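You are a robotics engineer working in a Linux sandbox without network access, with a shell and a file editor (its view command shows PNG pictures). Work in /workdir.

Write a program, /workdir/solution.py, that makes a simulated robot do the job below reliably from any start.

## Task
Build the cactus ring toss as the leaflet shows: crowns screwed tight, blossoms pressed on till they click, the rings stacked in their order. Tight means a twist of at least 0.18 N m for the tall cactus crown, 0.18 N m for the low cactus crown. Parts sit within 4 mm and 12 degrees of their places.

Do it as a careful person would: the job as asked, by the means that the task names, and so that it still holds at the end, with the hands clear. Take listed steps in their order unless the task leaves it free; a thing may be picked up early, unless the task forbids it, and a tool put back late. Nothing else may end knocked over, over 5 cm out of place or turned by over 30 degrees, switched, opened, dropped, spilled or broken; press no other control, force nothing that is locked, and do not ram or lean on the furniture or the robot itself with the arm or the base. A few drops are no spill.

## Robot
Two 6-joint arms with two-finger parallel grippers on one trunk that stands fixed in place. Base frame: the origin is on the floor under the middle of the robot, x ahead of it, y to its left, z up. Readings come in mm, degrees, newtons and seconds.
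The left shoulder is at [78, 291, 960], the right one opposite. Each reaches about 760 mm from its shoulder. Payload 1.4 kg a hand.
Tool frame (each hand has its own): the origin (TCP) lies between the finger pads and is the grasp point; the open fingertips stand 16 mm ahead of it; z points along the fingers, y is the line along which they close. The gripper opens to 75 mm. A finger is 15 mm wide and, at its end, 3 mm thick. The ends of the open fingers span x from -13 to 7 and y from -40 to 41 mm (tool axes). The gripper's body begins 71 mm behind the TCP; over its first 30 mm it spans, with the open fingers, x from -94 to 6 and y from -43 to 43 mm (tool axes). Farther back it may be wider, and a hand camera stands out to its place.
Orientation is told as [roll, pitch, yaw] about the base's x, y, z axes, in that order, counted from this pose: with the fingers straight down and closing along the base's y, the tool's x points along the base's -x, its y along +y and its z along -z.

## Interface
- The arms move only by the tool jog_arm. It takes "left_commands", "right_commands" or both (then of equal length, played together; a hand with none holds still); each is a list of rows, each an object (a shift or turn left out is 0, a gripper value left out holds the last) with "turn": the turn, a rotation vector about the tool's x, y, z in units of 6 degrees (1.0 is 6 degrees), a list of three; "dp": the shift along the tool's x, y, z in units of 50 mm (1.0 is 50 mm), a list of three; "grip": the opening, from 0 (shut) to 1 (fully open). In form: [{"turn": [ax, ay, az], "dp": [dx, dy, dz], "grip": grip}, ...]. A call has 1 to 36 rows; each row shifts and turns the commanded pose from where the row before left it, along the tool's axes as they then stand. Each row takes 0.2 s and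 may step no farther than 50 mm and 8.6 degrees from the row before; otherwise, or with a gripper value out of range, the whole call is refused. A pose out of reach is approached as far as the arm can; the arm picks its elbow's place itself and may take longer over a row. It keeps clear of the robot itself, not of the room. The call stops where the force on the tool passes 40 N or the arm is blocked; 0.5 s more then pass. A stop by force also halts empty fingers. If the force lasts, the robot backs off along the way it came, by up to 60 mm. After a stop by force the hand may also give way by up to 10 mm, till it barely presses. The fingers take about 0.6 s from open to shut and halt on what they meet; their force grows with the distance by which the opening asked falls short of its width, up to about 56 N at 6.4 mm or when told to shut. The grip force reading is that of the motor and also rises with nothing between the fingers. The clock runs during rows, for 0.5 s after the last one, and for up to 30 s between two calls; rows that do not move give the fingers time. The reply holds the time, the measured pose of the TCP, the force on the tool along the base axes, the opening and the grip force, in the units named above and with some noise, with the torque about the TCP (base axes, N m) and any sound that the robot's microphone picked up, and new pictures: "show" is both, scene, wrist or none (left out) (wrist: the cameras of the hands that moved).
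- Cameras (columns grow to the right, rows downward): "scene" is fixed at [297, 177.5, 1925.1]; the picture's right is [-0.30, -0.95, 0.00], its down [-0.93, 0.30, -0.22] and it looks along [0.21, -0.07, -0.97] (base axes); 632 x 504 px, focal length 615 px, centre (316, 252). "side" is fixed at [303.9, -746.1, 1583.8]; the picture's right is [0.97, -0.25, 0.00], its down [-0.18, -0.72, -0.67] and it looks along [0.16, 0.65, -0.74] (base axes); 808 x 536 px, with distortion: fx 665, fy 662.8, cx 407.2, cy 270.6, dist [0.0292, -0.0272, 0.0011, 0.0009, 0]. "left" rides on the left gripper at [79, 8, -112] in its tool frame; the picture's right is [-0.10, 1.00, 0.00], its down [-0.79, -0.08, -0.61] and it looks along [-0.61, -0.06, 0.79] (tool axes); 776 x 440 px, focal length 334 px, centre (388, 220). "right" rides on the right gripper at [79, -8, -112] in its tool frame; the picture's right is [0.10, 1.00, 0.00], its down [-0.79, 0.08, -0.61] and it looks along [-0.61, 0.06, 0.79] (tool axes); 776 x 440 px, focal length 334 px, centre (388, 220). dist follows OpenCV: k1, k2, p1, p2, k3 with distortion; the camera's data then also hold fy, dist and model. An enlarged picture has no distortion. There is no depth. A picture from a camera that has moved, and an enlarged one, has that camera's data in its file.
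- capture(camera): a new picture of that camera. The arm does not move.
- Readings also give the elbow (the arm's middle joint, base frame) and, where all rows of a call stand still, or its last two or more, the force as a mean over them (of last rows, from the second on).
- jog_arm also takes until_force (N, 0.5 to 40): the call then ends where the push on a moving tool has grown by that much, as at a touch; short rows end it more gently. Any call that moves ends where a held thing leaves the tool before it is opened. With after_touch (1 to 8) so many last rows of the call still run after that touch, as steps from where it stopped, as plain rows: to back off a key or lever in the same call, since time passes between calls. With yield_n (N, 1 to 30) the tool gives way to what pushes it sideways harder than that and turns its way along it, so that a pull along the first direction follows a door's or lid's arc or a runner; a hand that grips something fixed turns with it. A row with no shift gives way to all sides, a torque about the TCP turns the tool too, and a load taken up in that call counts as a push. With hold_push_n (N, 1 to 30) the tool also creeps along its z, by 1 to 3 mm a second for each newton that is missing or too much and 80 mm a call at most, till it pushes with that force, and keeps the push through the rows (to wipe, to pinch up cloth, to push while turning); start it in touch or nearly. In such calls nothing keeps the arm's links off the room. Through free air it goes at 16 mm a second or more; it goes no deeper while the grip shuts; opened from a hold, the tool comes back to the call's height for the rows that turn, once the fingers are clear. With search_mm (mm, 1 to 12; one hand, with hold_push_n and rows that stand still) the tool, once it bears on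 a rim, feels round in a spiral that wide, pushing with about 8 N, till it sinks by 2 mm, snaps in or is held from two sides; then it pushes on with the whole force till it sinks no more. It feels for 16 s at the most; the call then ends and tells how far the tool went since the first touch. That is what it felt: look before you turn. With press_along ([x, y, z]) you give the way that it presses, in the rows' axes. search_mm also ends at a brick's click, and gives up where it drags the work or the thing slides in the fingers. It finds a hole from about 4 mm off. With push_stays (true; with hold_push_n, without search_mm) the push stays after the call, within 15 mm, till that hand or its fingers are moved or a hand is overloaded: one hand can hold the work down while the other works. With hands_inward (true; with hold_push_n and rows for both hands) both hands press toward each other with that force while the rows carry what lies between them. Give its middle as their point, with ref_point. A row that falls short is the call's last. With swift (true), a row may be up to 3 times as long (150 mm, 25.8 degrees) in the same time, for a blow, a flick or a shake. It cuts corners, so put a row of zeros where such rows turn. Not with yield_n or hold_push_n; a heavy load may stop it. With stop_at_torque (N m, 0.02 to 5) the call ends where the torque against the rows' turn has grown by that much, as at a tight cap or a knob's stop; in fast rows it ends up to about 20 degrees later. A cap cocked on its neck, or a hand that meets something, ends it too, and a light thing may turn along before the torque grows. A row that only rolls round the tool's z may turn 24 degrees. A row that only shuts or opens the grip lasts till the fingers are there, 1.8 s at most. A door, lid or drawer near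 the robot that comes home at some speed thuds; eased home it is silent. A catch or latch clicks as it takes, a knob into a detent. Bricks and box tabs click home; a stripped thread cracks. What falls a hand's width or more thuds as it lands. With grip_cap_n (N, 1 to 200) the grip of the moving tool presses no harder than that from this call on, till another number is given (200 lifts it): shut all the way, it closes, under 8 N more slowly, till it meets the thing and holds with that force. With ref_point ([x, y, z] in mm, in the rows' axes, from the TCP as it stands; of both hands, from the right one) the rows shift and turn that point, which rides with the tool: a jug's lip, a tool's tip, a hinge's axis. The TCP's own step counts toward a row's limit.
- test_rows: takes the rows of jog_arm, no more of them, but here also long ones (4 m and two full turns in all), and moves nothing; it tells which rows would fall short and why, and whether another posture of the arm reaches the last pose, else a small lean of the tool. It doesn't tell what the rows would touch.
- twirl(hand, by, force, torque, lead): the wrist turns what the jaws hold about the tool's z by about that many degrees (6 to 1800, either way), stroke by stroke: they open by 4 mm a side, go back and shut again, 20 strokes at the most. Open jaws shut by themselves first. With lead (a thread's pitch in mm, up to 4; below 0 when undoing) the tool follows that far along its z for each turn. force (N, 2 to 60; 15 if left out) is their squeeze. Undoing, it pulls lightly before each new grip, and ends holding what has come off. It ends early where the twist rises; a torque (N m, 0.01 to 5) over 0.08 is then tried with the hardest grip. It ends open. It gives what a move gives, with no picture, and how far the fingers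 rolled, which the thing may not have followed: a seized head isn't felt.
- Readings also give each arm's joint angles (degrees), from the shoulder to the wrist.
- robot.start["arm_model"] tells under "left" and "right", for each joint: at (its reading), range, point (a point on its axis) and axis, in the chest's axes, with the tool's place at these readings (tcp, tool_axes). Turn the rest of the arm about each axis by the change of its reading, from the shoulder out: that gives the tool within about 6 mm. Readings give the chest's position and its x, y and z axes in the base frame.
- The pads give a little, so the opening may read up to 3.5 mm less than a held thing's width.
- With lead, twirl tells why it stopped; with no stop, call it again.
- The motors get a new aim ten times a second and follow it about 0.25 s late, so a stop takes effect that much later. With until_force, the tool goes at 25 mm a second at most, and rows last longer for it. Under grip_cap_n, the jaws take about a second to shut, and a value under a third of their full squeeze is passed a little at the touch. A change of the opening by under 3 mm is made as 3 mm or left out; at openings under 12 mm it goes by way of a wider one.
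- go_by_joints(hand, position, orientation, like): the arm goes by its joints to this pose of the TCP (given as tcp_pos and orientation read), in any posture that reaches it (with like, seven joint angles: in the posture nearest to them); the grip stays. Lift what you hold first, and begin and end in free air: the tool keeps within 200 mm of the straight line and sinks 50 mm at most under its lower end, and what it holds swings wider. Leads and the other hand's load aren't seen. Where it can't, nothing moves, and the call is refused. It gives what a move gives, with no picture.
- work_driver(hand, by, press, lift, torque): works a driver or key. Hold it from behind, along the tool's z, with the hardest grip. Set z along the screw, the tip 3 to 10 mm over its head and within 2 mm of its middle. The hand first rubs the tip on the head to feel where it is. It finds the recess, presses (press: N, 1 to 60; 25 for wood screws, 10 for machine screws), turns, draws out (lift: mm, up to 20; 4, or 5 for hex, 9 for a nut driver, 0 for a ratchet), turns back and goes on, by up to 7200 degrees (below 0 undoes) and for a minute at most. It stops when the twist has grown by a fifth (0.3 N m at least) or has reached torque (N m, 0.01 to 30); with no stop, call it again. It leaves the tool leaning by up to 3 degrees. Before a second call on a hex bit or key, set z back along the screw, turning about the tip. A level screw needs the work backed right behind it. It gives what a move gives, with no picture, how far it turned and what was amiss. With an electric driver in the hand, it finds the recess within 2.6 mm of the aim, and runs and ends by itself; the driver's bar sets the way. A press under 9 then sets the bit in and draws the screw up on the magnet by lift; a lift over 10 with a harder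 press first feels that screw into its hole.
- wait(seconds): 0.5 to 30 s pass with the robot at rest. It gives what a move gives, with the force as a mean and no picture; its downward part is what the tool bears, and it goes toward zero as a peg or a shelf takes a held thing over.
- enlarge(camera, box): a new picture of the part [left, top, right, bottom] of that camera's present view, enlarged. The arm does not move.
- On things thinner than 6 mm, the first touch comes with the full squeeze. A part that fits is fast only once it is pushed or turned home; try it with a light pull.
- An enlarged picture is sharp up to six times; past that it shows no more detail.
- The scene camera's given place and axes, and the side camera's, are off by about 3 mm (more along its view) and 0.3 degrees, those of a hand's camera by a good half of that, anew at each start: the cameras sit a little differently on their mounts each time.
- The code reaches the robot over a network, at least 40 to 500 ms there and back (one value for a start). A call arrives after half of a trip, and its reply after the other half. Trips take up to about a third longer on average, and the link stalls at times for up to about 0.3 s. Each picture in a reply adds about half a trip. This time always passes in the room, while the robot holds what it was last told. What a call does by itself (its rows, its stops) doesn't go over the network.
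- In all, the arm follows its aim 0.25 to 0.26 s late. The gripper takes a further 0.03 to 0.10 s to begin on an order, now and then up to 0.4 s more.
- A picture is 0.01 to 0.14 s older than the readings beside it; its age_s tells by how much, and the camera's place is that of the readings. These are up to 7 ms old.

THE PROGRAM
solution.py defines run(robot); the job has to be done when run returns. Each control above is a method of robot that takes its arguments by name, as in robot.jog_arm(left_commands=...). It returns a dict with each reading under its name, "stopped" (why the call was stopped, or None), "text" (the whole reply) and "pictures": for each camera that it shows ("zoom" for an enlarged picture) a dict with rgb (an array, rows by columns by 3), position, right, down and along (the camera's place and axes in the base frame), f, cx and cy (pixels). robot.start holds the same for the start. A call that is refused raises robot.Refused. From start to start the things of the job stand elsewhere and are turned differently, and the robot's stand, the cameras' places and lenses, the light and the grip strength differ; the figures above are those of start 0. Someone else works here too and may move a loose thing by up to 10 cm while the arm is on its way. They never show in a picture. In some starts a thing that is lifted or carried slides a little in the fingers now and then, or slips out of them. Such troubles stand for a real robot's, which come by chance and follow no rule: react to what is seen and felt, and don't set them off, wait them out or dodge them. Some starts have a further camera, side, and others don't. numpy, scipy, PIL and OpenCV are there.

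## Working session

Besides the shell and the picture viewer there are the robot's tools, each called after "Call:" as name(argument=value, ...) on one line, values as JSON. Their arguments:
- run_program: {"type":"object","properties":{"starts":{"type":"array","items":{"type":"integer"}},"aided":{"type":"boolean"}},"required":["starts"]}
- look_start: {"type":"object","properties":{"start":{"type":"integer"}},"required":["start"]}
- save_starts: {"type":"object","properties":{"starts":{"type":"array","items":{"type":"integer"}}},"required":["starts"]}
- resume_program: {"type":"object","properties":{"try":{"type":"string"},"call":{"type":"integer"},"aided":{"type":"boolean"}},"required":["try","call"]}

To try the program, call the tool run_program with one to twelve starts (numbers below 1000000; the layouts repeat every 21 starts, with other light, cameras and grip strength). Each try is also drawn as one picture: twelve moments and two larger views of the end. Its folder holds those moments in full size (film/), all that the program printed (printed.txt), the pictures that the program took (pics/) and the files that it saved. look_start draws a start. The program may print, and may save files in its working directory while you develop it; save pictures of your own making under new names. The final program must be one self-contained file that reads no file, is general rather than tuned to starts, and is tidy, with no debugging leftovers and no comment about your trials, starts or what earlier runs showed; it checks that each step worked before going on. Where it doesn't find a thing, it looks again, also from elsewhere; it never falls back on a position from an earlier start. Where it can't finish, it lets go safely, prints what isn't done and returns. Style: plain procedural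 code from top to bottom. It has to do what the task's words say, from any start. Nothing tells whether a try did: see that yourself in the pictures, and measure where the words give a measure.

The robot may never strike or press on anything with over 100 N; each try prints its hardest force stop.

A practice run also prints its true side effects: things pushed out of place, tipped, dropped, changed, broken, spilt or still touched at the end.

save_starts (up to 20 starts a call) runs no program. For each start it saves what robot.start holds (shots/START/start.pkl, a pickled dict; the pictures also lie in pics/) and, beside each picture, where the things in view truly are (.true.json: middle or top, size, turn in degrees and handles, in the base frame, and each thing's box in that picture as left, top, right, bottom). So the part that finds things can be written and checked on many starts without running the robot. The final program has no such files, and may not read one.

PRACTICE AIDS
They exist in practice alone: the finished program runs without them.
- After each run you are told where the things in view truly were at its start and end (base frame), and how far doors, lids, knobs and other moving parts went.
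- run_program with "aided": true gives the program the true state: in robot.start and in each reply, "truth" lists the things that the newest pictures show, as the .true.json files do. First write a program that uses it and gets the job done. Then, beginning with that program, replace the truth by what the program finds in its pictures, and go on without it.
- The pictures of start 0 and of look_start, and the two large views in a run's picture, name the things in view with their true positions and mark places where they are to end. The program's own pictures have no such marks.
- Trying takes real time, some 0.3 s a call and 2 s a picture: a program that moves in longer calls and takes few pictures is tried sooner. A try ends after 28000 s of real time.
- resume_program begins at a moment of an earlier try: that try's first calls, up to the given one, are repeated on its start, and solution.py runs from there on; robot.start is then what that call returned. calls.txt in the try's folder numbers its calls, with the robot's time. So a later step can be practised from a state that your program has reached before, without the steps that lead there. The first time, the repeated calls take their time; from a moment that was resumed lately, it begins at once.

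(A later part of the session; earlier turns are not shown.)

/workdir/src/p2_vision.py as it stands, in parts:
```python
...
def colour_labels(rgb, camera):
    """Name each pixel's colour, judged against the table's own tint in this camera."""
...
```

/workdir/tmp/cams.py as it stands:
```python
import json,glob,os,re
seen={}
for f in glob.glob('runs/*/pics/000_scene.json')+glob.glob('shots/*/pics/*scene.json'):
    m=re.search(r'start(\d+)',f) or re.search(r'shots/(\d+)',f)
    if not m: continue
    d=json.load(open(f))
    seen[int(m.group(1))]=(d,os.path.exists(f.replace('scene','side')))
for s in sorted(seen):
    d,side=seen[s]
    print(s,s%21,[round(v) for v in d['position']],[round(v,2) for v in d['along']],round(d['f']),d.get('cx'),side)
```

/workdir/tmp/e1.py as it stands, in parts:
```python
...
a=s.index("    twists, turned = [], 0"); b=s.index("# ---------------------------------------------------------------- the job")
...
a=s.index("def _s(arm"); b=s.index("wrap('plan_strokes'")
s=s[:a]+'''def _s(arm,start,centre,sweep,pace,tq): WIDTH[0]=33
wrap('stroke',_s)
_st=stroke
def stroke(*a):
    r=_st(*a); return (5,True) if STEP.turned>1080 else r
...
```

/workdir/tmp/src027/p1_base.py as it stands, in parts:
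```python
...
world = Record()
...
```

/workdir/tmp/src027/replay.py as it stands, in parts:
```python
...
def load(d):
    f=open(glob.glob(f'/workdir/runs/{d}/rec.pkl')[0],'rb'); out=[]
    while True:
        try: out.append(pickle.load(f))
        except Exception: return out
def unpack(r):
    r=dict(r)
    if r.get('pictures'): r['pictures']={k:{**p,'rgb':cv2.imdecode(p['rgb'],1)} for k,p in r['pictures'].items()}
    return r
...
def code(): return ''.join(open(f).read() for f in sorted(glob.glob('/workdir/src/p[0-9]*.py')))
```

```bash
cd /workdir; python tmp/cams.py | awk '$1>=200'; cat src/p5_plan.py
```

```text
200 11 [686, 279, 2247] [-0.25, -0.11, -0.96] 692 316.0 True
201 12 [157, 37, 1886] [0.18, -0.01, -0.98] 585 316.0 True
202 13 [542, -358, 1857] [-0.1, 0.26, -0.96] 534 316.0 True
203 14 [-91, -315, 2067] [0.35, 0.13, -0.93] 692 316.0 True
204 15 [562, 186, 1765] [-0.14, -0.19, -0.97] 603 316.0 True
205 16 [223, -251, 1807] [0.12, 0.32, -0.94] 551 316.0 True
206 17 [437, 171, 2237] [-0.02, -0.2, -0.98] 692 316.0 True
207 18 [550, 309, 1789] [-0.16, -0.24, -0.96] 445 316.0 True
208 19 [659, 23, 1838] [-0.14, -0.1, -0.98] 581 316.0 True
209 20 [242, 42, 1851] [0.14, -0.08, -0.99] 537 316.0 True
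210 0 [696, 2, 1928] [-0.14, 0.07, -0.99] 583 316.0 True
211 1 [255, 180, 2208] [0.18, -0.1, -0.98] 692 316.0 True
212 2 [730, -171, 1800] [-0.25, 0.13, -0.96] 581 316.0 True
213 3 [657, 35, 2231] [-0.13, -0.07, -0.99] 691 316.0 True
214 4 [638, 108, 1834] [-0.1, -0.06, -0.99] 495 316.0 True
215 5 [290, -20, 1826] [0.17, -0.13, -0.98] 548 316.0 True
216 6 [198, 142, 1897] [0.19, -0.13, -0.97] 486 316.0 True
217 7 [81, -268, 2149] [0.23, 0.23, -0.95] 692 316.0 True
218 8 [332, 28, 1897] [0.18, -0.07, -0.98] 614 316.0 True
219 9 [266, -139, 1899] [0.21, 0.15, -0.96] 631 316.0 True
# ---------------------------------------------------------------- planning grasps

REGRASP = 1.5  # what each taking or leaving of a part counts for, beside its strain
LEAD = 3.7  # how far a crown sinks as it is screwed down
HOVER = 18  # height over a post's top at which a part arrives


def gape(widths, goals=False):
    """How far the fingers stand apart beside a part: less so at its goal, where room is short."""
    return np.minimum(widths + np.where(goals, 10, 16), FULL_OPENING)


def backed(T, share=1.0):
    """The tool drawn back and up from a grasp, to where its camera looks at the part."""
    return raised(T @ shift([0, 0, -30 * share]), 35 * share)


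def passage(tools, widths, rises, goals):
    """Tool poses and openings on the way to and from grasps: four with the fingers apart, three with the part."""
    poses = [backed(tools, share) for share in (0, 0.2, 0.5, 1)] + [raised(tools, rises * s) for s in (0.3, 0.65, 1)]
    return np.concatenate(poses), np.concatenate([gape(widths, goals)] * 4 + [widths] * 3)


def strain(arm, poses, spare=False):
    """How awkward these tool poses are for the arm; infinite where it can't take them. spare: prefer reach to spare."""
    q = joints_for(arm, poses)
    margin = leeway(q)
    cost = 5 / np.maximum(margin, 1) + (q[..., 4] / 70) ** 2 + (q[..., 5] / 130) ** 2
    return np.where(margin > 1, cost + spare * np.maximum(55 - q[..., 2], 0) / 8, np.inf)


def options_at(what, places, others=(), rise=50, cost=0, goal=False):
    """Every arm and grip that could hold this kind of part at these places, which differ by level moves only."""
    tools = places[0] @ what.grips
    grips = np.flatnonzero(tools[:, 2, 2] < (0.05 if goal else -0.3))
    outmost = placed(tools[grips], np.array([[82, 0, -117], [5, 0, 13]]))[..., 2] - [17, 1.5]
    grips = grips[outmost.min(1) > world.table + 0.7]
    costs = np.array([[strain(arm, place @ what.grips[grips], goal) for place in places] for arm in world.arms])
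    costs += REGRASP + cost + what.drawbacks[grips] / 2 + 2 * np.maximum(tools[grips, 2, 2] + 0.6, 0)
    costs += (0.5 if goal else 5) * tools[grips, 2, 1] ** 2
    costs += goal * 8 * np.maximum(tools[grips, 2, 0], 0) ** 0.5  # a camera above the part can't see the post
    reached = np.flatnonzero((costs < np.inf).any((0, 1)))
    for batch in np.array_split(reached, len(reached) // 60 + 1) if len(reached) else []:
        points, radii = hand_balls(*passage(tools[grips[batch]], what.widths[grips[batch]], rise, goal), 0)
        own = room(points[:4 * len(batch)], radii, [new_thing(what, places[0], FIXED)], 4.0).reshape(4, -1).min(0)
        free = np.minimum(room(points, radii, others, 4.0), headroom(points, radii)).reshape(7, -1).min(0)
        costs[..., batch] += np.where((own > 1.5) & (free > 3), (4 - own) / 2, np.inf)
    hand, place, grip = np.nonzero(costs < np.inf)
    return Record(places=places, rises=np.full(len(places), rise), goals=np.full(len(places), goal),
                  hand=hand, place=place, grip=grips[grip], cost=costs[hand, place, grip])


def crowding(arm, part, poses, openings):
    """How tight each passage is for the whole arm; infinite where it doesn't fit."""
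    q = joints_for(arm, poses)
    least = clearance(arm, q, openings, [t for t in world.things if t is not part], load=False, enough=10.0)
    least = np.where(leeway(q) > 1, least, 0).reshape(7, -1).min(0)
    return np.where(least > 3, np.maximum(10 - least, 0) / 4, np.inf)


def cheapest_way(part, start, ends, stages=(), topples=()):
    """The first move of the cheapest chain of grasps from the part's place to one of the ends, or None.

    Places and grasps are the nodes of a graph. Its edges are tried for room only as they come into question.
    A part that is left at a place of the topples falls over into the like place of the stages.
    """
    groups = [start, *stages, *ends, *stages, *topples]
    places, rises, goals, hand, grip, cost = (np.concatenate([getattr(g, name) for g in groups])
                                              for name in ('places', 'rises', 'goals', 'hand', 'grip', 'cost'))
    firsts = np.cumsum([0] + [len(g.places) for g in groups])
    at = np.concatenate([g.place + first for g, first in zip(groups, firsts)])
    first_end, count = firsts[1 + len(stages)], firsts[1 + len(stages) + len(ends)]
    node = np.where(at < count, at, 1 + (at - count) % max(first_end - 1, 1))
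    grasp, leaving = count + 2 * grip + hand, at >= first_end
    tail, head = np.where(leaving, grasp, node), np.where(leaving, node, grasp)
    size, tried = count + 2 * len(part.kind.grips), np.zeros(len(cost), bool)
    cost += world.mishaps * world.dice.random(size)[grasp]  # so that a move that failed is not simply repeated
    for _ in range(150):
        live = cost < np.inf
        graph = csr_matrix((cost[live], (tail[live], head[live])), shape=(size, size))
        since = dijkstra(graph, True, 0)
        until, onward, _ = dijkstra(graph.T, True, np.arange(first_end, count), True, min_only=True)
        if until[0] == np.inf:
            return None
        used = live & (onward[tail] == head)
        chain = [0]
        while onward[chain[-1]] >= 0:
            chain.append(onward[chain[-1]])
        used &= np.isin(tail, chain)
        if tried[used].all():
            move = np.flatnonzero(used & (tail == chain[1]))[0]
            return Record(cost=until[0], arm=world.arms[hand[move]], part=part, grip=part.kind.grips[grip[move]],
                          width=part.kind.widths[grip[move]], rise=rises[0], to=places[at[move]], final=goals[at[move]])
        through = since[tail] + cost + until[head] - 9 * used - ((at == 0) | goals[at])
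        batch = np.argsort(np.where(tried, np.inf, through))[:80]
        for which, arm in enumerate(world.arms):
            edges = batch[(hand[batch] == which) & ~tried[batch]]
            if len(edges):
                place, by = at[edges], grip[edges]
                way = passage(places[place] @ part.kind.grips[by], part.kind.widths[by], rises[place], goals[place])
                cost[edges] += crowding(arm, part, *way)
        tried[batch] = True
    return None


def free_spots(what):
    """A few places on the table, among the things, with room to set such a part down."""
    x, y = combinations(np.arange(200, 800, 20.0), np.arange(-500, 500, 20.0))
    points = np.column_stack([x, y, np.full(len(x), world.table + 8)])
    points = points[[cv2.pointPolygonTest(world.field, (a, b), True) > 0.75 * what.radius for a, b in points[:, :2]]]
    space = room(points[:, None], np.array([what.radius]), world.things + world.fences, 50.0)
    reach = np.array([norm((points - arm.base[:3, 3])[:, :2], axis=1) for arm in world.arms])
    worth = space - 0.2 * np.abs(reach.min(0) - 440) - 0.1 * np.maximum(reach.max(0) - 600, 0)
    spots = []
    for point in points[space > 5][np.argsort(-worth[space > 5])]:
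        if len(spots) < 6 and all(norm(point - spot) > 80 for spot in spots):
            spots.append(point)
    return np.array(spots).reshape(-1, 3) - [0, 0, 8]


def at_spots(what, rest, spots):
    """Poses of a part that lies in this way at each of the spots, in all turns."""
    spot, yaw = combinations(np.arange(len(spots)), np.arange(0, 360, 24))
    return shift(spots[spot]) @ turn(Z, yaw) @ shift(-placed(rest, what.middle[None])[0] * [1, 1, 0]) @ rest


def stages(what):
    """Poses in which such a part can be set down for a new grasp: one set for each way it can lie."""
    spots = free_spots(what)
    return [at_spots(what, rest, spots) for rest in what.rests[:{'arm': 3, 'crown': 2}.get(family(what), 1)] if len(spots)]


def goal_options(step):
    """Where a step's part may be let go: in any turn that fits, at its seat or somewhat above it."""
    seats = world.board.T @ shift([step.post, 0, step.height]) @ turn(Z, step.turns)
    near = [t for t in world.things if t is world.board or t.carrier] if len(seats) == 1 else []
    return [options_at(step.kind, raised(seats, drop), near, step.entry + HOVER - step.height - drop, drop / 20, True)
            for drop in step.drops]


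def start_options(part):
    """How a part can be taken up. One that is caught on a post has to be lifted off it."""
    x, y, z = local(world.board.T, part.T[:3, 3])
    rise = max([50] + [top + HOVER - z for post, top in ((TALL_POST, 150), (MID_POST, 102)) if span(x - post, y) < 6])
    return options_at(part.kind, part.T[None], [t for t in world.things + world.fences if t is not part], rise)


def leaning(lying):
    """For poses of a cactus arm on its side, those in which it stands just too aslant to stay up and falls into them."""
    side = np.sign(lying[0, 2, 1])
    aslant = turn(Y, 12) @ turn(X, 8 * side)
    aslant = shift([0, 12 * side, -placed(aslant, KINDS['cactus arm'].skin)[:, 2].min()]) @ aslant
    return lying @ inverse(KINDS['cactus arm'].rests[int(side < 0)]) @ aslant


def plan(step, parts):
    """The next move towards getting one of these parts to the step's seat, or None."""
    def best(ways):
        return min((way for way in ways if way), key=lambda way: way.cost, default=None)

    what, goals = step.kind, goal_options(step)
    starts = [(part, start) for part in parts for start in [start_options(part)] if len(start.cost)]
    # How the hole of a lying trunk is turned can't be seen, so such a one is first stood up.
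    fallen = [(part, start) for part, start in starts if family(what) == 'trunk' and abs(part.T[2, 2]) < 0.95]
    starts = [pair for pair in starts if pair not in fallen]
    direct = best(cheapest_way(part, start, goals) for part, start in starts)
    if direct and direct.cost < 8 or not starts + fallen:
        return direct
    # Only the cactus arm has a third way to rest: stood up, where it rocks and may fall.
    resting = [options_at(what, places, cost=2 * (i == 2)) for i, places in enumerate(stages(what))]
    topples = [options_at(what, leaning(group.places), cost=0.5) for group in resting[:2] if family(what) == 'arm']
    return (best([direct] + [cheapest_way(part, start, goals, resting, topples) for part, start in starts])
            or best(cheapest_way(part, start, resting) for part, start in fallen if resting))


def can_be_moved(part):
    """Whether some grasp takes the part from where it is to a free place on the table."""
    return bool(cheapest_way(part, start_options(part), [options_at(part.kind, places) for places in stages(part.kind)]))


def way_to_open_ground(part):
    """A function that tells how far, and through how narrow places, the part has yet to slide from given points."""
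    others = [t for t in world.things + world.fences if t is not part]
    x, y = np.meshgrid(np.arange(0, 1000, 10.0), np.arange(-800, 800, 10.0), indexing='ij')
    points = np.column_stack([x.ravel(), y.ravel(), np.full(x.size, world.table + 8)])
    space = room(points[:, None], np.zeros(1), others, 90.0).reshape(x.shape) / part.kind.radius
    inside = np.minimum(points[:, :2] - world.field.min(0), world.field.max(0) - points[:, :2]).min(1).reshape(x.shape)
    reach = np.min([span(x - arm.base[0, 3], y - arm.base[1, 3]) for arm in world.arms], axis=0)
    toll = 1 + 8 * np.clip(1.05 - space, 0, 0.5) + 20 * np.clip(3 - 4 * space, 0, 1)
    toll += np.maximum(-inside, 0) / 25 + 30 * (inside < -45) + np.maximum(reach - 700, 0) / 15
    left = np.where((space > 1.1) & (reach < 560) & (x > 320) & (inside > 0), 10 * np.maximum(1.8 - space, 0), 999.0)
    for _ in range(60):
        left = np.minimum(left, np.minimum(cv2.erode(left, cv2.getStructuringElement(cv2.MORPH_CROSS, (3, 3))) + toll,
                                           cv2.erode(left, square(3)) + 1.41 * toll))
    return lambda at: sample(left.astype(np.float32), (at[None, :, 1::-1] + [800, 0]) / 10)[0]


def landing(part, tools):
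    """By how much each tool pose must rise for the shut fingertips just to rest on the part, or else on the table."""
    edges = np.linspace(FINGER[[0, 1]], FINGER[[7, 5]], 7).reshape(-1, 4)
    tips, radii = placed(tools, np.vstack([edges[:, :3], edges[:, :3] * [1, -1, 1]])), np.tile(edges[:, 3], 2)
    floor = world.table + 1.5 - (tips[..., 2] - radii).min(1)
    rise = floor + 70
    for _ in range(12):
        points = local(part.T, tips + np.outer(rise, [0, 0, 1])[:, None])
        rise = np.maximum(rise - (part.kind.shape(*np.moveaxis(points, -1, 0)) - radii).min(1), floor)
    return rise


def plan_drag(part):
    """How shut fingertips can be set on or behind a part that no grasp can get at, to draw it nearer, or None."""
    middle, body, left = middle_of(part), placed(part.T, part.kind.sparse), way_to_open_ground(part)
    arm = min(world.arms, key=lambda a: norm(middle - a.base[:3, 3]))
    others, dice, out = [t for t in world.things if t is not part], world.dice, (middle - arm.base[:3, 3]) * [1, 1, 0]
    moves = heading(dice.uniform(0, 360, 600)) * dice.uniform(25, 115, (600, 1))
    swept = (body + moves[:, None, None] * np.linspace(0.2, 1, 5)[:, None, None]).reshape(len(moves), -1, 3)
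    slack = min(room(body[None], np.zeros(len(body)), others + world.fences)[0] - 2, 4)
    gains = left(middle[None]) - left(middle + moves)
    moves, gains = (values[(gains > -1) & (norm(out + moves, axis=1) < max(norm(out) - 10, 690))
                           & (room(swept, np.zeros(swept.shape[1]), others + world.fences) > slack)] for values in (moves, gains))
    tips = dice.uniform(body.min(0) - [15, 15, 0], body.max(0) + [15, 15, 0], (250000, 3))
    tips = tips[np.abs(part.kind.shape(*local(part.T, tips).T) - 4) < 5]
    yaw, tilt, roll = dice.uniform([-40, -20 if norm(out) < 620 else 35, -90], [40, 75, 90], (len(tips), 3)).T
    tools = tool(tips, bearing(out) + yaw, tilt, roll) @ shift([0, 0, -15])
    tools = tools[strain(arm, tools) < 6][:6000]
    if len(moves) == 0 or len(tools) == 0:
        return None
    tools, which = raised(tools, landing(part, tools)), dice.integers(len(moves), size=len(tools))
    moves, gains, tips = moves[which], gains[which], placed(tools, np.array([[0, 0, 15]]))[:, 0]

    # The more the fingertips would have to climb to slip over the part, the better they hold; best by the pads' edges.
    climb = np.min([np.max([landing(part, shift(unit(moves) * slip + np.cross(unit(moves), [0, 0, error])) @ tools)
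                            for slip in (5, 10)], axis=0) for error in (-3, 3)], axis=0)
    climb[tips[:, 2] + climb < body[:, 2].max() / 4 + world.table * 3 / 4 + 6] = -np.inf  # on bare table
    lever = np.abs(np.cross(tips - body.mean(0), unit(moves))[:, 2])
    costs = (strain(arm, tools) + strain(arm, shift(moves) @ tools)) / 6
    costs += np.maximum(5 - climb, 0) / 1.5 + np.maximum(13 - climb, 0) / 5
    costs += 10 * np.maximum(np.abs(tools[:, 2, 1]) - 0.3, 0) + lever / 15 - np.minimum(gains, 18) / 4
    # Pressed on its near slope, a part that is barely in reach would slip out of it.
    slant = landing(part, shift(-2 * unit(out)) @ tools) - landing(part, shift(-5 * unit(out)) @ tools)
    costs += np.clip(slant, 0, 2) * max(norm(out) - 700, 0) / 25
    ways, start = [], part.T
    for i in np.argsort(costs)[:min(700, np.sum(costs < np.inf))]:
        poses = shift(np.outer(np.linspace(0, 1, 7), moves[i])) @ tools[i]
        if len(ways) < 6 and all(norm(moves[i] - way.move) > 20 for way in ways):
            q = joints_for(arm, np.r_[poses, [backed(tools[i]), raised(poses[-1], 40)]])
            if min(clearance(arm, q, 0.0, others, enough=10.0).min(), leeway(q).min() + 4) > 5:
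                part.T = shift(moves[i]) @ start
                ways.append(Record(arm=arm, part=part, grip=inverse(start) @ tools[i], move=moves[i],
                                   cost=costs[i] - 1.5 * can_be_moved(part), press=np.clip(3.5 - climb[i] / 2, 0, 1.5)))
                part.T = start
    return min(ways, key=lambda way: way.cost, default=None)


def plan_pull():
    """How the board can be drawn nearer by a trunk or the barrel that sits on it, or None."""
    board = world.board
    others = [t for t in world.things if t not in assembly()]
    rim = placed(board.T, board.kind.skin[board.kind.skin[:, 2] < BOARD_TOP])
    slack = min(room(rim[None], np.zeros(len(rim)), others)[0] - 1, 5)
    handles = [t for t in assembly() if t.kind.name in ('long trunk', 'barrel')]
    for handle in sorted(handles, key=lambda t: abs(t.seat[0, 3])):
        lever, grips = (handle.T - board.T)[:3, 3], []
        options = options_at(handle.kind, handle.T[None], rise=0)
        for i in np.argsort(options.cost)[:100]:
            arm, grip = world.arms[options.hand[i]], handle.kind.grips[options.grip[i]]
            poses = np.array([backed(handle.T @ grip, share) for share in (0, 0.4, 1)])
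            if clearance(arm, joints_for(arm, poses), 53.0, [t for t in world.things if t is not handle]).min() > 4:
                grips.append((arm, grip, poses))
        for length, direction in zip(*combinations([40, 30, 20], [180, 160, 200, 140, 220])):
            move = heading(direction) * length
            # Pulled off its middle, the board swings round as well.
            swing = np.degrees(np.cross(lever, move)[2] / (110 ** 2 + lever @ lever))
            motion = shift(move) @ swung(np.eye(4), handle.T[:3, 3], swing)
            swept = np.array([placed(motion, rim), (rim + placed(motion, rim)) / 2])
            if room(swept, np.zeros(len(rim)), others).min() < slack or norm((motion @ board.T)[:3, 3] - world.home) > 45:
                continue
            for arm, grip, poses in grips:
                q = joints_for(arm, np.r_[poses, shift(move) @ poses])
                if min(clearance(arm, q, 53.0, others).min(), leeway(q).min() + 3) > 4:
                    return Record(arm=arm, part=handle, grip=grip, width=handle.kind.widths[0], move=move, motion=motion)
    return None


def leaflet_steps():
    """The leaflet's order. Heights count from the board's foot: the part's seat, and the top that it must pass."""
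    def step(name, post, height, entry, turns=np.arange(0, 360, 15), drops=(0,)):
        return Record(kind=KINDS[name], post=post, height=height, entry=entry, turns=np.array(turns), drops=drops,
                      part=None, turned=0, done=False)

    quarters = [0, 90, 180, 270]
    return [step('long trunk', TALL_POST, 24, 150, quarters, (1, 12, 25, 45)),
            step('long trunk', MID_POST, 24, 102, quarters, (1, 12, 25)),
            step('cactus arm', TALL_POST, 64, 150, [180], (1, 15, 35)),
            step('cactus arm', MID_POST, 64, 102, [0], (1,)),
            step('short trunk', TALL_POST, 90, 150, quarters, (1, 12, 25)),
            step('cactus arm', TALL_POST, 112, 150, [0], (1,)),
            step('tall crown', TALL_POST, 138 + LEAD, 150),
            step('low crown', MID_POST, 90 + LEAD, 102),
            step('pink blossom', TALL_POST, 196, 203),
            step('yellow blossom', MID_POST, 124, 131),
            step('barrel', PEG, 24, 45)] + [
        step(name + ' ring', PEG, 24 + 11 * i, 88, drops=(2, 9, 18))
        for i, name in enumerate(('red', 'orange', 'white', 'blue'))]
```

```bash
cd /workdir; nproc; free -g | head -2; for d in runs/030_*; do echo $d $(stat -c %y $d/pics/000_scene.png | cut -c12-19) $(stat -c %y $d/printed.txt | cut -c12-19) $(stat -c %y $d/w_map.pkl | cut -c12-19) calls $(wc -l < $d/calls.txt) pics $(ls $d/pics/*.png | wc -l) $(tail -1 $d/calls.txt | cut -c1-40); done; cat tmp/st.py; python tmp/st.py 030 | cut -c1-260
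```

```text
2
               total        used        free      shared  buff/cache   available
Mem:               3           0           3           0           0           3
runs/030_start101 00:00:00 00:26:00 23:24:20 calls 1176 pics 302 1176 2287.4 s capture
runs/030_start83 00:00:00 00:32:21 23:25:35 calls 1251 pics 341 1251 2585.6 s capture
runs/030_start84 00:00:00 00:44:31 23:24:07 calls 1601 pics 449 1601 3092.4 s capture
runs/030_start86 00:00:00 00:29:07 23:26:56 calls 1262 pics 333 1262 2451.4 s capture
runs/030_start87 00:00:00 00:23:27 23:26:47 calls 1066 pics 283 1066 2418.5 s capture
runs/030_start90 00:00:00 00:27:59 23:26:36 calls 1232 pics 322 1232 2405.6 s capture
runs/030_start91 00:00:00 00:23:17 23:26:46 calls 1155 pics 310 1155 2216.8 s capture
runs/030_start94 00:00:00 00:27:53 23:26:44 calls 1209 pics 419 1209 2561.6 s enlarge
runs/030_start96 00:00:00 00:26:12 23:26:17 calls 1199 pics 326 1199 2477.9 s capture
runs/030_start97 00:00:00 00:29:31 23:27:01 calls 1270 pics 344 1270 2328.3 s capture
runs/030_start98 00:00:00 00:32:13 23:25:53 calls 1293 pics 344 1293 2744.1 s capture
runs/030_start99 00:00:00 01:54:03 23:29:41 calls 2343 pics 607 2343 5939.4 s capture
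import sys,re,glob
for d in sorted(glob.glob('runs/%s_start*'%sys.argv[1])):
    L=open(d+'/log.txt').read()
    for k in (6,7):
        m=re.search(r'STEP %d .*?(STEP|END)'%k,L,re.S)
        if not m: continue
        s=re.findall(r"stroke (-?\d+) (\w+) (\d) board \S+ z \[(.*)\]",m.group(0))
        if s: print(d[9:],k,len(s),'sum',sum(int(x[0]) for x in s),'last',' '.join(x[0]+x[1][0] for x in s[-7:]),'z',s[0][3].split(',')[-1],s[-1][3].split(',')[-1])
start101 6 28 sum 1126 last 6F 1T 6F 1T 6F 1T 3T z '141.5' '137.9'
start101 7 45 sum 1113 last 6F 1T 5F 5T 5F -0T 4T z  '93.8'  '89.5'
start83 6 33 sum 1144 last 6F -0T 6F 1T 6F 0T 2T z '141.0' '137.8'
start83 7 58 sum 1201 last 1T 7F 12T 6F -0T 7F 13T z  '93.5'  '89.7'
start84 6 38 sum 1177 last 2T 6F 2T 6F 0T 6F 0T z '141.6' '138.3'
start84 7 53 sum 1355 last 1T 7F 24F 1T 7F 1T 5T z  '93.3'  '88.8'
start86 6 30 sum 1139 last 7F 0T 7F -0T 7F 0T 3T z '141.4' '138.1'
start86 7 38 sum 1143 last 0T 7F 0T 7F 2T 7F 21T z  '93.2'  '87.0'
start87 6 20 sum 1101 last 24F 24F 24F 1T 6F -0T 3T z '142.2' '138.2'
start87 7 45 sum 1108 last 6F -0T 7F 0T 7F 0T 5T z  '93.5'  '90.1'
start90 6 20 sum 1108 last 24F 24F 24F 4T 6F -0T 6F z '141.6' '138.4'
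start90 7 57 sum 1144 last 5T 6F 14T 6F -0T 7F -0T z  '93.6'  '89.7'
start91 6 22 sum 1113 last 24F 2T 6F 1T 6F 1T 3T z '141.8' '138.1'
start91 7 54 sum 1206 last 6F 24F 0T 7F 8T 6F 1T z  '93.5'  '89.7'
start94 6 20 sum 1100 last 23F 18T 7F 1T 6F -0T 2T z '141.3' '138.0'
start96 6 26 sum 1132 last 5F 12T 5F -1T 6F 0T 5T z '142.0' '138.6'
start96 7 58 sum 1216 last 1T 6F 0T 6F 0T 7F 11T z  '93.7'  '90.1'
start97 6 32 sum 1155 last 6F -0T 6F -0T 7F 0T 2T z '141.5' '137.8'
start97 7 57 sum 1099 last 6F 7T 6F 14T 5F -1T 2T z  '93.4'  '89.4'
start98 6 36 sum 1207 last 1T 5F 7T 6F 5T 6F 6T z '142.4' '138.8'
start98 7 59 sum 1163 last 7T 6F 0T 6F -0T 7F 0T z  '93.6'  '89.8'
start99 7 29 sum 1138 last 6F -0T 6F -0T 5F 0T 2T z '92.5' '89.1'
```

```bash
cd /workdir; cat src/hooks.py src/dev.py src/t_part.py src/replay.py tmp/rep.py tmp/lg.sh tmp/ev.sh
```

```text
# dev hooks: logging, overlays, world snapshots
import pickle as _pk, os as _os, io as _io
SUMMARY=[]; QUIET=False
def START(): return int(_os.getcwd().split('start')[-1].split('_')[0])
class _P(_pk.Pickler):
    def persistent_id(s,o):
        if o is world.robot: return ('robot',)
        if isinstance(o,Record) and 'solid' in o.__dict__: return ('kind',o.name) if 'name' in o.__dict__ else ('box',float(o.half[1]))
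        if isinstance(o,Record) and 'labels' in o.__dict__: return ('none',)
        if isinstance(o,np.ndarray):
            for n in ('FIXED','RESTING','LEVEL','LEANING','MOUNTED'):
                if o is globals()[n]: return ('g',n)
    def reducer_override(s,o):
        if isinstance(o,Record): return (dict,(),None,None,iter([('__r',1)]+list(o.__dict__.items())))
        return NotImplemented
def save_world(f,extra=None):
    d={k:v for k,v in world.__dict__.items() if k!='reply'}; d['t']=world.reply['t']
    _P(open(f,'wb')).dump((d,extra))
def load_world(f,robot):
    class U(_pk.Unpickler):
        def persistent_load(s,p):
            if p[0]=='robot': return robot
            if p[0]=='kind': return KINDS[p[1]]
            if p[0]=='g': return globals()[p[1]]
            if p[0]=='box': return Record(solid=lambda a,b,c,h=p[1]:box_distance(a-.15*c-110,b,c-150,[114,h,150]),middle=np.array([130,0,150]),half=np.array([140,p[1],150]))
    memo={}
    def conv(o):
        if isinstance(o,dict):
            if id(o) in memo: return memo[id(o)]
            if '__r' in o:
                r=memo[id(o)]=Record(); r.__dict__.update({k:conv(v) for k,v in o.items() if k!='__r'}); return r
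            return {k:conv(v) for k,v in o.items()}
        if isinstance(o,(list,tuple)): return type(o)(conv(v) for v in o)
        return o
    raw=U(open(f,'rb')).load(); d,extra=conv(raw); world.__dict__.update(d); world.reply={'t':d['t']}
    for t in world.things+world.fences: t.__dict__.setdefault('usual',1.0)
    if 'home' not in d: world.home=world.board.T[:3,3].copy()
    return extra
def crop(v,c,things,size=300,mm=150):
    xy=pixels(v,c[None])[0]; k=size/(mm*v.f/norm(c-v.eye.T[:3,3])); M=np.array([[k,0,size/2-k*xy[0]],[0,k,size/2-k*xy[1]]])
    w=Record(**v.__dict__); w.rgb=cv2.warpAffine(v.rgb,M,(size,size)); w.f=v.f*k; w.centre=k*v.centre+M[:,2]
    return draw(w,[t for t in things if norm(middle_of(t)-c)<mm/2+t.kind.radius])
def tyt(T): return 'y%.0f t%.0f s%.0f'%(bearing(T[:3,2]),np.degrees(np.arccos(-T[2,2])),np.degrees(np.arcsin(T[2,1])))
def wrap(name,before=None,after=None):
    f=globals()[name]
    def g(*a,**k):
        if before: before(*a,**k)
        r=f(*a,**k)
        if after: after(r,*a,**k)
        return r
    globals()[name]=g
def _fit_after(r,views,things,scales=None,eyes=True,focus=None):
    if focus is not None and not QUIET:
        _os.makedirs('o',exist_ok=True); vs=[v for v in views if v is not world.overview and in_picture(v,focus)]
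        _pk.dump(([(v.camera,cv2.imencode('.jpg',v.rgb,[1,95])[1],v.f,v.centre,v.eye.T) for v in vs],[(t.kind.name,t.T,t.score) for t in things],focus),open('o/%04d.pkl'%world.robot.n,'wb'))
        print('   fit eyes',*[gap(v.eye.T,v.eye.expected) for v in views if v.camera!='scene'],things[0].kind.name,'%.2f'%agreement(views,things[0])[0])
wrap('fit',after=_fit_after)
wrap('take',lambda w,ab:print(' take',w.arm.name,w.part.kind.name,middle_of(w.part),tyt(w.part.T@w.grip),'->','GOAL' if w.final else 'stage',w.to[:3,3],tyt(w.to@w.grip),'cost %.1f'%w.cost),
     lambda r,w,ab:print('   held',w.arm.opening))
def _sb(arm,*a): arm._g=arm.grasp
wrap('sight',_sb,lambda r,arm,focus,w=None:print('   sight slip',gap(arm.grasp,arm._g),'part-board',gap(inverse(world.board.T)@arm.held.T,np.eye(4))[:3],'up',arm.held.T[:2,2]*57.3,['%.2f'%agreement([v],world.board,.002)[0] for v in r] if w else ''))
wrap('feel_round',after=lambda r,arm,place,w,**k:print('   felt',gap(held_pose(arm),place)))
wrap('lower',after=lambda r,arm,place,wiggle=0:print('   lower to %.1f'%(place[2,3]-world.table),r,'lag',gap(held_pose(arm),place),'F',world.reply[arm.name+'_ft_force']))
wrap('find_on_post',after=lambda r,step,spin,views:print('   on post',step.kind.name,gap(r.T,on_post(step,step.height,spin)),'%.2f'%r.score))
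wrap('stroke',after=lambda r,arm,start,centre,sweep,pace,tq:print('   stroke %.0f'%r[0],r[1],pace,'board %.1f'%bearing(world.board.T[:3,0]),'z',['%.1f'%(t.T[2,3]-world.table) for t in assembly() if 'crown' in t.kind.name]))
wrap('plan_strokes',after=lambda r,c:r and print(' strokes',r.arm.name,tyt(c.T@r.grip),r.sweep))
wrap('read_hole',after=lambda r,v,t:print('   hole',middle_of(t),'%.1f'%r,'yaw %.1f'%wrapped(bearing(t.T[:3,0]),90)))
wrap('survey',after=lambda r:print(' survey',len(r),'things',len(world.things),'board',world.board and (world.board.T[:2,3],round(bearing(world.board.T[:3,0]),1)),[(t.kind.name,round(t.score,2)) for t in world.things if t.score<.8]))
wrap('press_home',after=lambda r,arm,T:print('   pressed',r))
wrap('drag',lambda w,ab:print(' drag',w.arm.name,w.part.kind.name,middle_of(w.part),tyt(w.part.T@w.grip),'at',w.grip[:3,3],'by',w.move,'press %.1f'%w.press))
wrap('pull_board',lambda w,ab:print(' pull',w.arm.name,middle_of(w.part),tyt(w.part.T@w.grip),'by',w.move))
wrap('look_for',after=lambda r,arm,part:print('   looked for',middle_of(part),[(middle_of(t),'%.2f'%t.score) for t in loose_parts() if t.kind is part.kind]))
def _gb(r):
    if not QUIET: save_world('w_map.pkl')
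    print('BEARINGS table %.1f'%world.table,*[(a.offsets,gap(a.base,a.shoulder)) for a in world.arms])
wrap('get_bearings',after=_gb)
_ls=leaflet_steps
def leaflet_steps():
    global STEPS
    STEPS=_ls(); return STEPS
def _co(step):
    if not QUIET: save_world('w_%02d.pkl'%STEPS.index(step),(world.robot.n,STEPS))
    print('STEP',STEPS.index(step),step.kind.name)
wrap('carry_out',_co,lambda r,step:SUMMARY.append('%d%s%s'%(STEPS.index(step),'' if step.done else 'FAIL','!'*world.mishaps)))


# ---- dev recorder
import builtins as _b, pickle as _pk, os as _os, time as _time, traceback as _tb, sys as _sys, re as _re
_run = run
class _Rec:
    def __init__(s, robot):
        s.r = robot; s.Refused = robot.Refused; s.start = robot.start; s.f = open('rec.pkl', 'wb'); s.n = 0; s.put('start', {}, robot.start)
    def put(s, name, kw, r):
        c = dict(r)
        if c.get('pictures'):
            c['pictures'] = {k: {**p, 'rgb': cv2.imencode('.png', p['rgb'], [cv2.IMWRITE_PNG_COMPRESSION, 1])[1]} for k, p in c['pictures'].items()}
        _pk.dump((name, kw, c), s.f); s.f.flush()
    def __getattr__(s, name):
        def call(**kw):
            s.n += 1
            try: r = getattr(s.r, name)(**kw)
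            except s.Refused as e:
                s.put(name, kw, {'refused': str(e)}); raise
            s.put(name, kw, r)
            odd = [l for l in r['text'].split('\n') if not _re.match(r'(t:|left_|right_|chest|left joints|right joints|taken|enlarged)', l)]
            odd = [l for l in odd if not l.startswith('stops so')]
            if odd and name == 'jog_arm': print('  SAYS', odd)
            return r
        return call
def print(*a):
    with open('log.txt', 'a') as f: _b.print('[%d t%.0f c%.0f]' % (world.robot.n, world.reply['t'], _time.process_time()), *a, file=f)
def run(robot):
    np.set_printoptions(precision=1, suppress=True, linewidth=200)
    try: _run(_Rec(robot))
    except Exception:
        print(_tb.format_exc()); _b.print(_tb.format_exc()[-300:])
    print('END', ' '.join(SUMMARY)); _b.print(' '.join(SUMMARY))


def run(robot):
    set_up(robot)
    steps = leaflet_steps()
    get_bearings()
    failed = set()
    for step in steps:
        if step.post not in failed:
            carry_out(step)
            if not step.done:
                failed.add(step.post)
                clear_hands()
    clear_hands()
    survey()
import pickle,sys,glob,time,numpy as np,cv2
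np.set_printoptions(precision=1,suppress=True,linewidth=220)
def load(d):
    f=open(glob.glob(f'/workdir/runs/{d}/rec.pkl')[0],'rb'); out=[]
    while True:
        try: out.append(pickle.load(f))
        except Exception: return out
def unpack(r):
    r=dict(r)
    if r.get('pictures'): r['pictures']={k:{**p,'rgb':cv2.imdecode(p['rgb'],1)} for k,p in r['pictures'].items()}
    return r
class End(BaseException): pass
class Replay:
    class Refused(Exception): pass
    def __init__(s,d,stop=None): s.L=load(d); s.start=unpack(s.L[0][2]); s.n=0; s.stop=stop or len(s.L)-1
    def __getattr__(s,name):
        def call(**kw):
            if s.n>=s.stop: raise End('stop at %d'%s.n)
            s.n+=1
            if s.L[s.n][0]!=name: raise End('diverged at %d: %s vs %s'%(s.n,name,s.L[s.n][0]))
            if 'refused' in s.L[s.n][2]: raise s.Refused(s.L[s.n][2]['refused'])
            return unpack(s.L[s.n][2])
        return call
def code(): return ''.join(open(f).read() for f in sorted(glob.glob('/workdir/src/p[0-9]*.py')))
def edit(f,*pairs):
    s=open('/workdir/src/'+f).read()
    for a,b in zip(pairs[::2],pairs[1::2]):
        assert s.count(a)==1,(s.count(a),a); s=s.replace(a,b)
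    open('/workdir/src/'+f,'w').write(s)
def swap(f,name,new):
    import re
    s=open('/workdir/src/'+f).read(); a=s.index('def '+name+'('); m=re.search(r'\n\n\n',s[a:]); b=a+m.start()+1 if m else len(s)
    open('/workdir/src/'+f,'w').write(s[:a]+new.lstrip('\n')+s[b:])
#!/bin/bash
# lg.sh run_start [grep-v pattern]
sed 's/np.float64//g; s/array//g; s/  */ /g; s/\[ /[/g; s/ c[0-9]*\]/]/; s/ \]/]/g' /workdir/runs/$1/log.txt | cut -c1-${W:-190}
#!/bin/bash
# events only
for d in "$@"; do echo "== $d"; W=${W:-150} /workdir/tmp/lg.sh $d | grep -E '^\[[0-9]+ t[0-9]+\] +(SAYS|recover|Trace|pressed|[a-z ]+: )|^[A-Za-z]' | grep -v 'torque grew'; done
```

```bash
cd /workdir; tmp/ev.sh 030_start{83,84,86,87,90,91,96,97,98,101} | grep -v pressed | cut -c1-220; grep -h -o "would meet[^']*" runs/0*/log.txt | sort | uniq -c
```

```text
== 030_start83
[986 t1977] SAYS ['heard: snap']
[1023 t2058] SAYS ['heard: snap']
[1151 t2350] white ring: the white ring is not seen in the fingers as it should be
[1172 t2409] white ring: the white ring is not seen in the fingers as it should be
== 030_start84
[525 t1123] cactus arm: the cactus arm is not where it was
[1304 t2471] SAYS ['heard: snap']
[1351 t2578] SAYS ['heard: snap']
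[1491 t2867] white ring: the white ring is not where it was
== 030_start86
[391 t758] cactus arm: a pose is out of reach
[974 t1857] pink blossom: the pink blossom is not where it was
[1014 t1942] SAYS ['heard: snap']
[1076 t2084] SAYS ['heard: snap', 'stopped in row 13 (left hand): the arm was blocked (hand on something outside); the commanded pose is now the measu
== 030_start87
[841 t1900] SAYS ['heard: snap']
[878 t1986] SAYS ['heard: snap']
== 030_start90
[999 t1924] SAYS ['heard: snap']
[1049 t2038] SAYS ['heard: snap']
== 030_start91
[921 t1743] SAYS ['heard: snap']
[960 t1825] SAYS ['heard: snap']
== 030_start96
[951 t1923] SAYS ['heard: snap']
[997 t2035] SAYS ['heard: snap']
[1014 t2085] barrel: the barrel is not where it was
== 030_start97
[1039 t1879] SAYS ['heard: snap']
[1082 t1979] SAYS ['heard: snap']
== 030_start98
[256 t576] SAYS ["right hand out of reach, approached as far as the arm can: row 13 (row 13: the arm would meet the robot's body; short by 12.0 mm and
[257 t583] short trunk: the right arm did not get where it was sent
[1036 t2146] SAYS ['heard: snap']
[1085 t2264] SAYS ['heard: snap']
== 030_start101
[930 t1790] SAYS ['heard: snap']
[978 t1899] SAYS ['heard: snap']
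      2 would meet the other arm; short by 1.0 mm and 4.0 degrees)
      2 would meet the other arm; short by 1.0 mm and 5.0 degrees)
      2 would meet the other arm; short by 2.0 mm and 6.0 degrees)
      1 would meet the other arm; short by 3.0 mm and 0.0 degrees)
      1 would meet the other arm; short by 5.0 mm and 2.0 degrees)
      1 would meet the other arm; short by 7.0 mm and 0.0 degrees)
      1 would meet the other arm; short by 7.0 mm and 2.0 degrees)
      9 would meet the robot
```

```bash
cd /workdir; grep -n "robot's body" runs/0*/log.txt | cut -c1-420; tmp/lg.sh 030_start98 | grep -n -B6 -A8 "robot's body" | cut -c1-200; tmp/lg.sh 030_start83 | grep -B8 -A3 "not seen in the"
```

```text
runs/030_start98/log.txt:83:[256 t576 c89]   SAYS ["right hand out of reach, approached as far as the arm can: row 13 (row 13: the arm would meet the robot's body; short by 12.0 mm and 2.0 degrees)"]
runs/030_start99/log.txt:2:[22 t56 c8]   SAYS ["right hand out of reach, approached as far as the arm can: row 8 (row 8: the arm would meet the robot's body; short by 3.0 mm and 3.0 degrees)"]
runs/030_start99/log.txt:685:[2069 t5312 c643]   SAYS ["right hand out of reach, approached as far as the arm can: row 15 (row 15: the arm would meet the robot's body; short by 9.0 mm and 3.0 degrees)"]
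runs/030_start99/log.txt:690:[2079 t5333 c646]   SAYS ["right hand out of reach, approached as far as the arm can: row 17 (row 17: the arm would meet the robot's body; short by 6.0 mm and 1.0 degrees)"]
runs/030_start99/log.txt:695:[2090 t5353 c648]   SAYS ["right hand out of reach, approached as far as the arm can: row 18 (row 18: the arm would meet the robot's body; short by 9.0 mm and 7.0 degrees)"]
runs/030_start99/log.txt:701:[2100 t5375 c650]   SAYS ["right hand out of reach, approached as far as the arm can: row 18 (row 18: the arm would meet the robot's body; short by 6.0 mm and 5.0 degrees)"]
runs/030_start99/log.txt:707:[2110 t5396 c652]   SAYS ["right hand out of reach, approached as far as the arm can: row 17 (row 17: the arm would meet the robot's body; short by 9.0 mm and 6.0 degrees)"]
runs/030_start99/log.txt:713:[2121 t5417 c653]   SAYS ["right hand out of reach, approached as far as the arm can: row 18 (row 18: the arm would meet the robot's body; short by 8.0 mm and 7.0 degrees)"]
runs/030_start99/log.txt:719:[2131 t5438 c655]   SAYS ["right hand out of reach, approached as far as the arm can: row 18 (row 18: the arm would meet the robot's body; short by 7.0 mm and 6.0 degrees)"]
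77-[248 t550] on post cactus arm [-0.7 1.3 1. 1.9 -1.5 0.2] 0.94
78-[248 t550] STEP 4 short trunk
79-[251 t565] survey 1 things 17 board (([499.5, -127.]), (-85.7)) [('pink blossom', (0.77))]
80-[252 t565] hole [279.2 -123.1 733.] 17.2 yaw 18.6
81-[252 t565] take right short trunk [279.2 -123.1 733.] y64 t37 s0 -> GOAL [491.6 -21.9 813.] y49 t36 s0 cost 4.5
82-[255 t576] fit eyes [-3.3 -1.9 1.2 0.3 0.1 0.1] short trunk 0.55
83:[256 t576] SAYS ["right hand out of reach, approached as far as the arm can: row 13 (row 13: the arm would meet the robot's body; short by 12.0 mm and 2.0 degrees)"]
84-[257 t583] short trunk: the right arm did not get where it was sent
85-[260 t589] survey 2 things 17 board (([499.5, -127.]), (-85.7)) [('pink blossom', (0.77))]
86-[260 t589] hole [296.9 -202.4 733.] 11.2 yaw 9.7
87-[260 t589] take left short trunk [296.9 -202.4 733.] y-65 t48 s1 -> GOAL [491.5 -21.8 813.] y-71 t48 s-0 cost 4.7
88-[264 t603] fit eyes [-0.2 1.5 0.8 -0.2 0.2 0.1] short trunk 0.95
89-[271 t616] held 32.8
90-[275 t627] fit eyes [-0.2 -0.2 -0.5 0. 0. 0.1] [2.2 0.3 -0.7 0.2 -0.1 -0.2] short trunk 0.91
91-[275 t627] sight slip [-0.4 -0.3 -1.5 0.2 -0.6 -0.3] part-board [-105.2 1.7 165.3] up [0.3 0.3] ['0.92', '0.98']
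[1135 t2304] fit eyes [0.2 1.4 -0.4 -0. -0. -0.1] [0.4 -0.9 -0.5 -0.1 0.1 0.2] board 0.61
[1135 t2304] on post orange ring [-0.4 -0.7 -0.1 0.1 0.5 0.] 0.91
[1135 t2304] STEP 13 white ring
[1138 t2320] survey 1 things 17 board (([561.4, 28.]), (-84.4)) [('short trunk', (0.78)), ('pink blossom', (0.62))]
[1139 t2320] take right white ring [457.6 -410.4 728.6] y-27 t36 s0 -> GOAL [574. -101.4 778.1] y36 t36 s-0 cost 3.7
[1142 t2328] fit eyes [1.2 -0.7 0.3 -0. 0. -0.1] white ring 0.87
[1147 t2339] held 57.1
[1151 t2350] fit eyes [0.2 1.6 -0.1 -0. 0. 0.] [0.5 -0.7 -0. -0.2 0.1 0.1] white ring 0.05
[1151 t2350] white ring: the white ring is not seen in the fingers as it should be
[1154 t2364] fit eyes [-1.7 0.9 -0.2 -0. 0.1 0.2] white ring 0.49
[1154 t2364] sight slip [0.9 1.7 0.1 -1.7 3.3 1.3] part-board [174.2 -141.1 43.] up [4. -0.6] 
[1160 t2379] survey 1 things 17 board (([561.4, 28.]), (-84.4)) [('short trunk', (0.78)), ('pink blossom', (0.62))]
[1161 t2379] take right white ring [440. -160. 728.6] y18 t36 s0 -> GOAL [574.1 -101.4 778.1] y36 t36 s-0 cost 3.7
[1164 t2388] fit eyes [-0.3 -0.2 0.4 -0.1 -0.1 0.] white ring 0.86
[1168 t2398] held 57.2
[1172 t2409] fit eyes [0.5 1.1 0. -0. 0. -0.1] [0.3 -0.3 0. -0.3 0.2 0.2] white ring 0.04
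[1172 t2409] white ring: the white ring is not seen in the fingers as it should be
[1175 t2422] fit eyes [-1.4 0.8 -0.4 -0. 0.1 0.2] white ring 0.50
[1175 t2422] sight slip [0.6 -1.9 0.9 -1.1 0.9 0.8] part-board [178.4 -139.8 47.] up [1.5 -0.8] 
[1181 t2438] survey 1 things 17 board (([561.4, 27.9]), (-84.5)) [('short trunk', (0.78)), ('pink blossom', (0.62))]
```

```bash
cd /workdir; cat tmp/ov.py; tmp/lg.sh 030_start83 | sed -n '/\[1181/,$p' | head -30; python - <<'E'
import sys; sys.path.insert(0,'src')
from replay import *
exec(code())
L=load('030_start83')
ims=[]
world.tints={}
for n in range(1,1152):
    r=L[n][2]
    if n<60 and r.get('pictures'):
        for k,p in unpack(r)['pictures'].items(): colour_labels(p['rgb'],L[n][1].get('camera',k))
pal=np.array([[0,0,0],[150,110,110],[0,160,0],[150,220,0],[200,160,90],[255,255,0],[255,140,0],[255,0,0],[255,0,200],[0,0,255],[255,255,255]],np.uint8)
for n in (1150,1151):
    p=list(unpack(L[n][2])['pictures'].values())[0]
    lab=colour_labels(p['rgb'],L[n][1]['camera'])
    ims.append(np.hstack([cv2.resize(p['rgb'],(776,440)),cv2.resize(pal[lab],(776,440))]))
cv2.imwrite('tmp/a.png',np.vstack(ims)[...,::-1])
E
```

```text
# overlays: ov.py run_start [mm=150] n1 n2 ...
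import sys,pickle,glob; sys.path[:0]=['src']; from replay import *
exec(code()); exec(open('src/draw.py').read()); H=open('src/hooks.py').read(); exec(H[:H.index('def tyt')])
ims=[]; mm=150; size=300; raw=lab=False; world.tints={}
for a in sys.argv[1:]:
    if a.startswith('mm='): mm=int(a[3:])
    elif a.startswith('px='): size=int(a[3:])
    elif a=='raw': raw=True
    elif a=='lab': lab=True
    elif 'start' in a: d=a
    else:
        vs,ts,c=pickle.load(open('runs/%s/o/%04d.pkl'%(d,int(a)),'rb'))
        ts=[new_thing(KINDS[n],T,FIXED) for n,T,s in ts]
        for cam,j,f,ce,T in vs:
            im=crop(Record(rgb=cv2.imdecode(j,1),f=f,centre=ce,eye=Record(T=T)),c,[] if raw else ts,size,mm); im=im[::-1,::-1].copy() if cam!='scene' else im; cv2.putText(im,a+' '+cam,(2,size-4),0,.45,(255,255,255),1); ims.append(im)
            if lab:
                tf=glob.glob('runs/%s/w_map.pkl'%d)[0]; load_world(tf,None); L=PAL[colour_labels(cv2.imdecode(j,1),cam)][...,::-1].copy(); ims.append(crop(Record(rgb=L,f=f,centre=ce,eye=Record(T=T)),c,[],size,mm)[::-1,::-1])
sheet(ims,min(len(ims),1200//size))
[1181 t2438] survey 1 things 17 board (([561.4, 27.9]), (-84.5)) [('short trunk', (0.78)), ('pink blossom', (0.62))]
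[1182 t2438] take right white ring [440. -160. 733.6] y48 t42 s0 -> GOAL [573.9 -101.4 778.1] y21 t42 s-0 cost 3.8
[1185 t2448] fit eyes [2.7 0.6 2.2 -0.3 0. 0.2] white ring 0.81
[1191 t2460] held 56.8
[1195 t2470] fit eyes [0.1 1.7 0.1 0.1 0. -0.2] [-0.2 -0.8 -0.3 -0.2 0.2 0.2] white ring 0.32
[1195 t2470] sight slip [-3.5 2.4 0.9 2.5 -3.3 -2.3] part-board [128.1 1.5 105.8] up [-4. 2.] ['0.87', '0.61']
[1198 t2476] fit eyes [0.2 1.6 0.4 -0. 0. -0.2] [-0.4 -0.7 -0.1 -0.1 0.1 0.2] white ring 0.41
[1198 t2476] sight slip [0. 0.1 0.6 -1. -0.8 0.7] part-board [128. -1.8 93.1] up [-0.3 -1.3] ['0.79', '0.60']
[1206 t2489] lower to 77.9 True lag [-1.6 0.7 0.5 0. 0.3 0.2] F [0.4, 0.1, 1.7]
[1208 t2489] fit eyes [0.2 1.8 0.2 -0. -0. -0.2] [-0.2 -0.8 -0.1 -0.1 0.2 0.2] white ring 0.61
[1208 t2489] sight slip [0.6 -1.2 0.8 -0.2 2.1 0.3] part-board [130. -1.7 76.7] up [2.3 0.4] ['0.64', '0.62']
[1210 t2494] lower to 54.9 True lag [-0.2 0.3 0.8 0. -0.3 -0.1] F [1.0, 1.0, 1.6]
[1214 t2498] fit eyes [0.4 1.9 -0.6 -0. 0.1 -0.] [0.5 -1. -1.1 -0.2 0.1 0.1] board 0.65
[1214 t2498] on post white ring [-0.6 -0.6 0.5 0.2 0.5 0.] 0.85
[1214 t2498] STEP 14 blue ring
[1217 t2514] survey 1 things 17 board (([561.4, 27.9]), (-84.5)) [('short trunk', (0.78)), ('pink blossom', (0.62))]
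[1218 t2514] take right blue ring [601.6 -431.3 728.] y-14 t48 s0 -> GOAL [573.9 -101.5 789.1] y21 t48 s0 cost 4.4
[1221 t2522] fit eyes [1. -0.6 1.5 -0. -0.1 -0.] blue ring 0.98
[1226 t2533] held 57.4
[1230 t2544] fit eyes [0.5 1.1 -0.1 -0. 0.1 -0.2] [-0.5 -1.1 -0.1 -0.3 0.2 0.1] blue ring 0.97
[1230 t2544] sight slip [1.2 -0.4 -2.3 0.1 0.7 -0.2] part-board [127.6 -4.9 98.6] up [1.7 0.5] ['0.75', '0.51']
[1233 t2549] fit eyes [0.4 1.1 0.8 0. 0.1 -0.2] [-0.4 -1.1 -0.3 -0.3 0.2 0.1] blue ring 0.98
[1233 t2549] sight slip [-0.1 -0. 0.2 0. -0.2 -0.] part-board [127.6 -2.6 93.2] up [0.5 -0.2] ['0.73', '0.53']
[1241 t2562] lower to 78.0 True lag [-0.5 -0.9 -0.3 -0.2 0.3 -0.2] F [0.2, 0.0, 0.9]
[1243 t2562] fit eyes [0.5 0.8 0.6 0. 0.1 -0.2] [-0.5 -0.8 -0.2 -0.3 0.2 0.1] blue ring 0.98
[1243 t2562] sight slip [0.1 -0.3 -0.1 -0.1 0.2 0.1] part-board [131.9 -1.2 76.4] up [0.6 0.2] ['0.55', '0.50']
[1244 t2566] lower to 66.0 True lag [0.4 -0.9 1.5 -0.2 -0.2 -0.3] F [0.9, -0.5, 1.5]
[1248 t2570] fit eyes [-1.3 0.7 -0.4 0. 0.1 -0.2] [-1.4 -1.2 -0.5 -0.3 0.2 0.1] board 0.67
[1248 t2570] on post blue ring [1.9 -0. 0.2 -0.2 0.7 0.] 0.98
[1251 t2585] survey 1 things 17 board (([561.7, 27.9]), (-84.2)) [('short trunk', (0.78)), ('pink blossom', (0.62))]
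```

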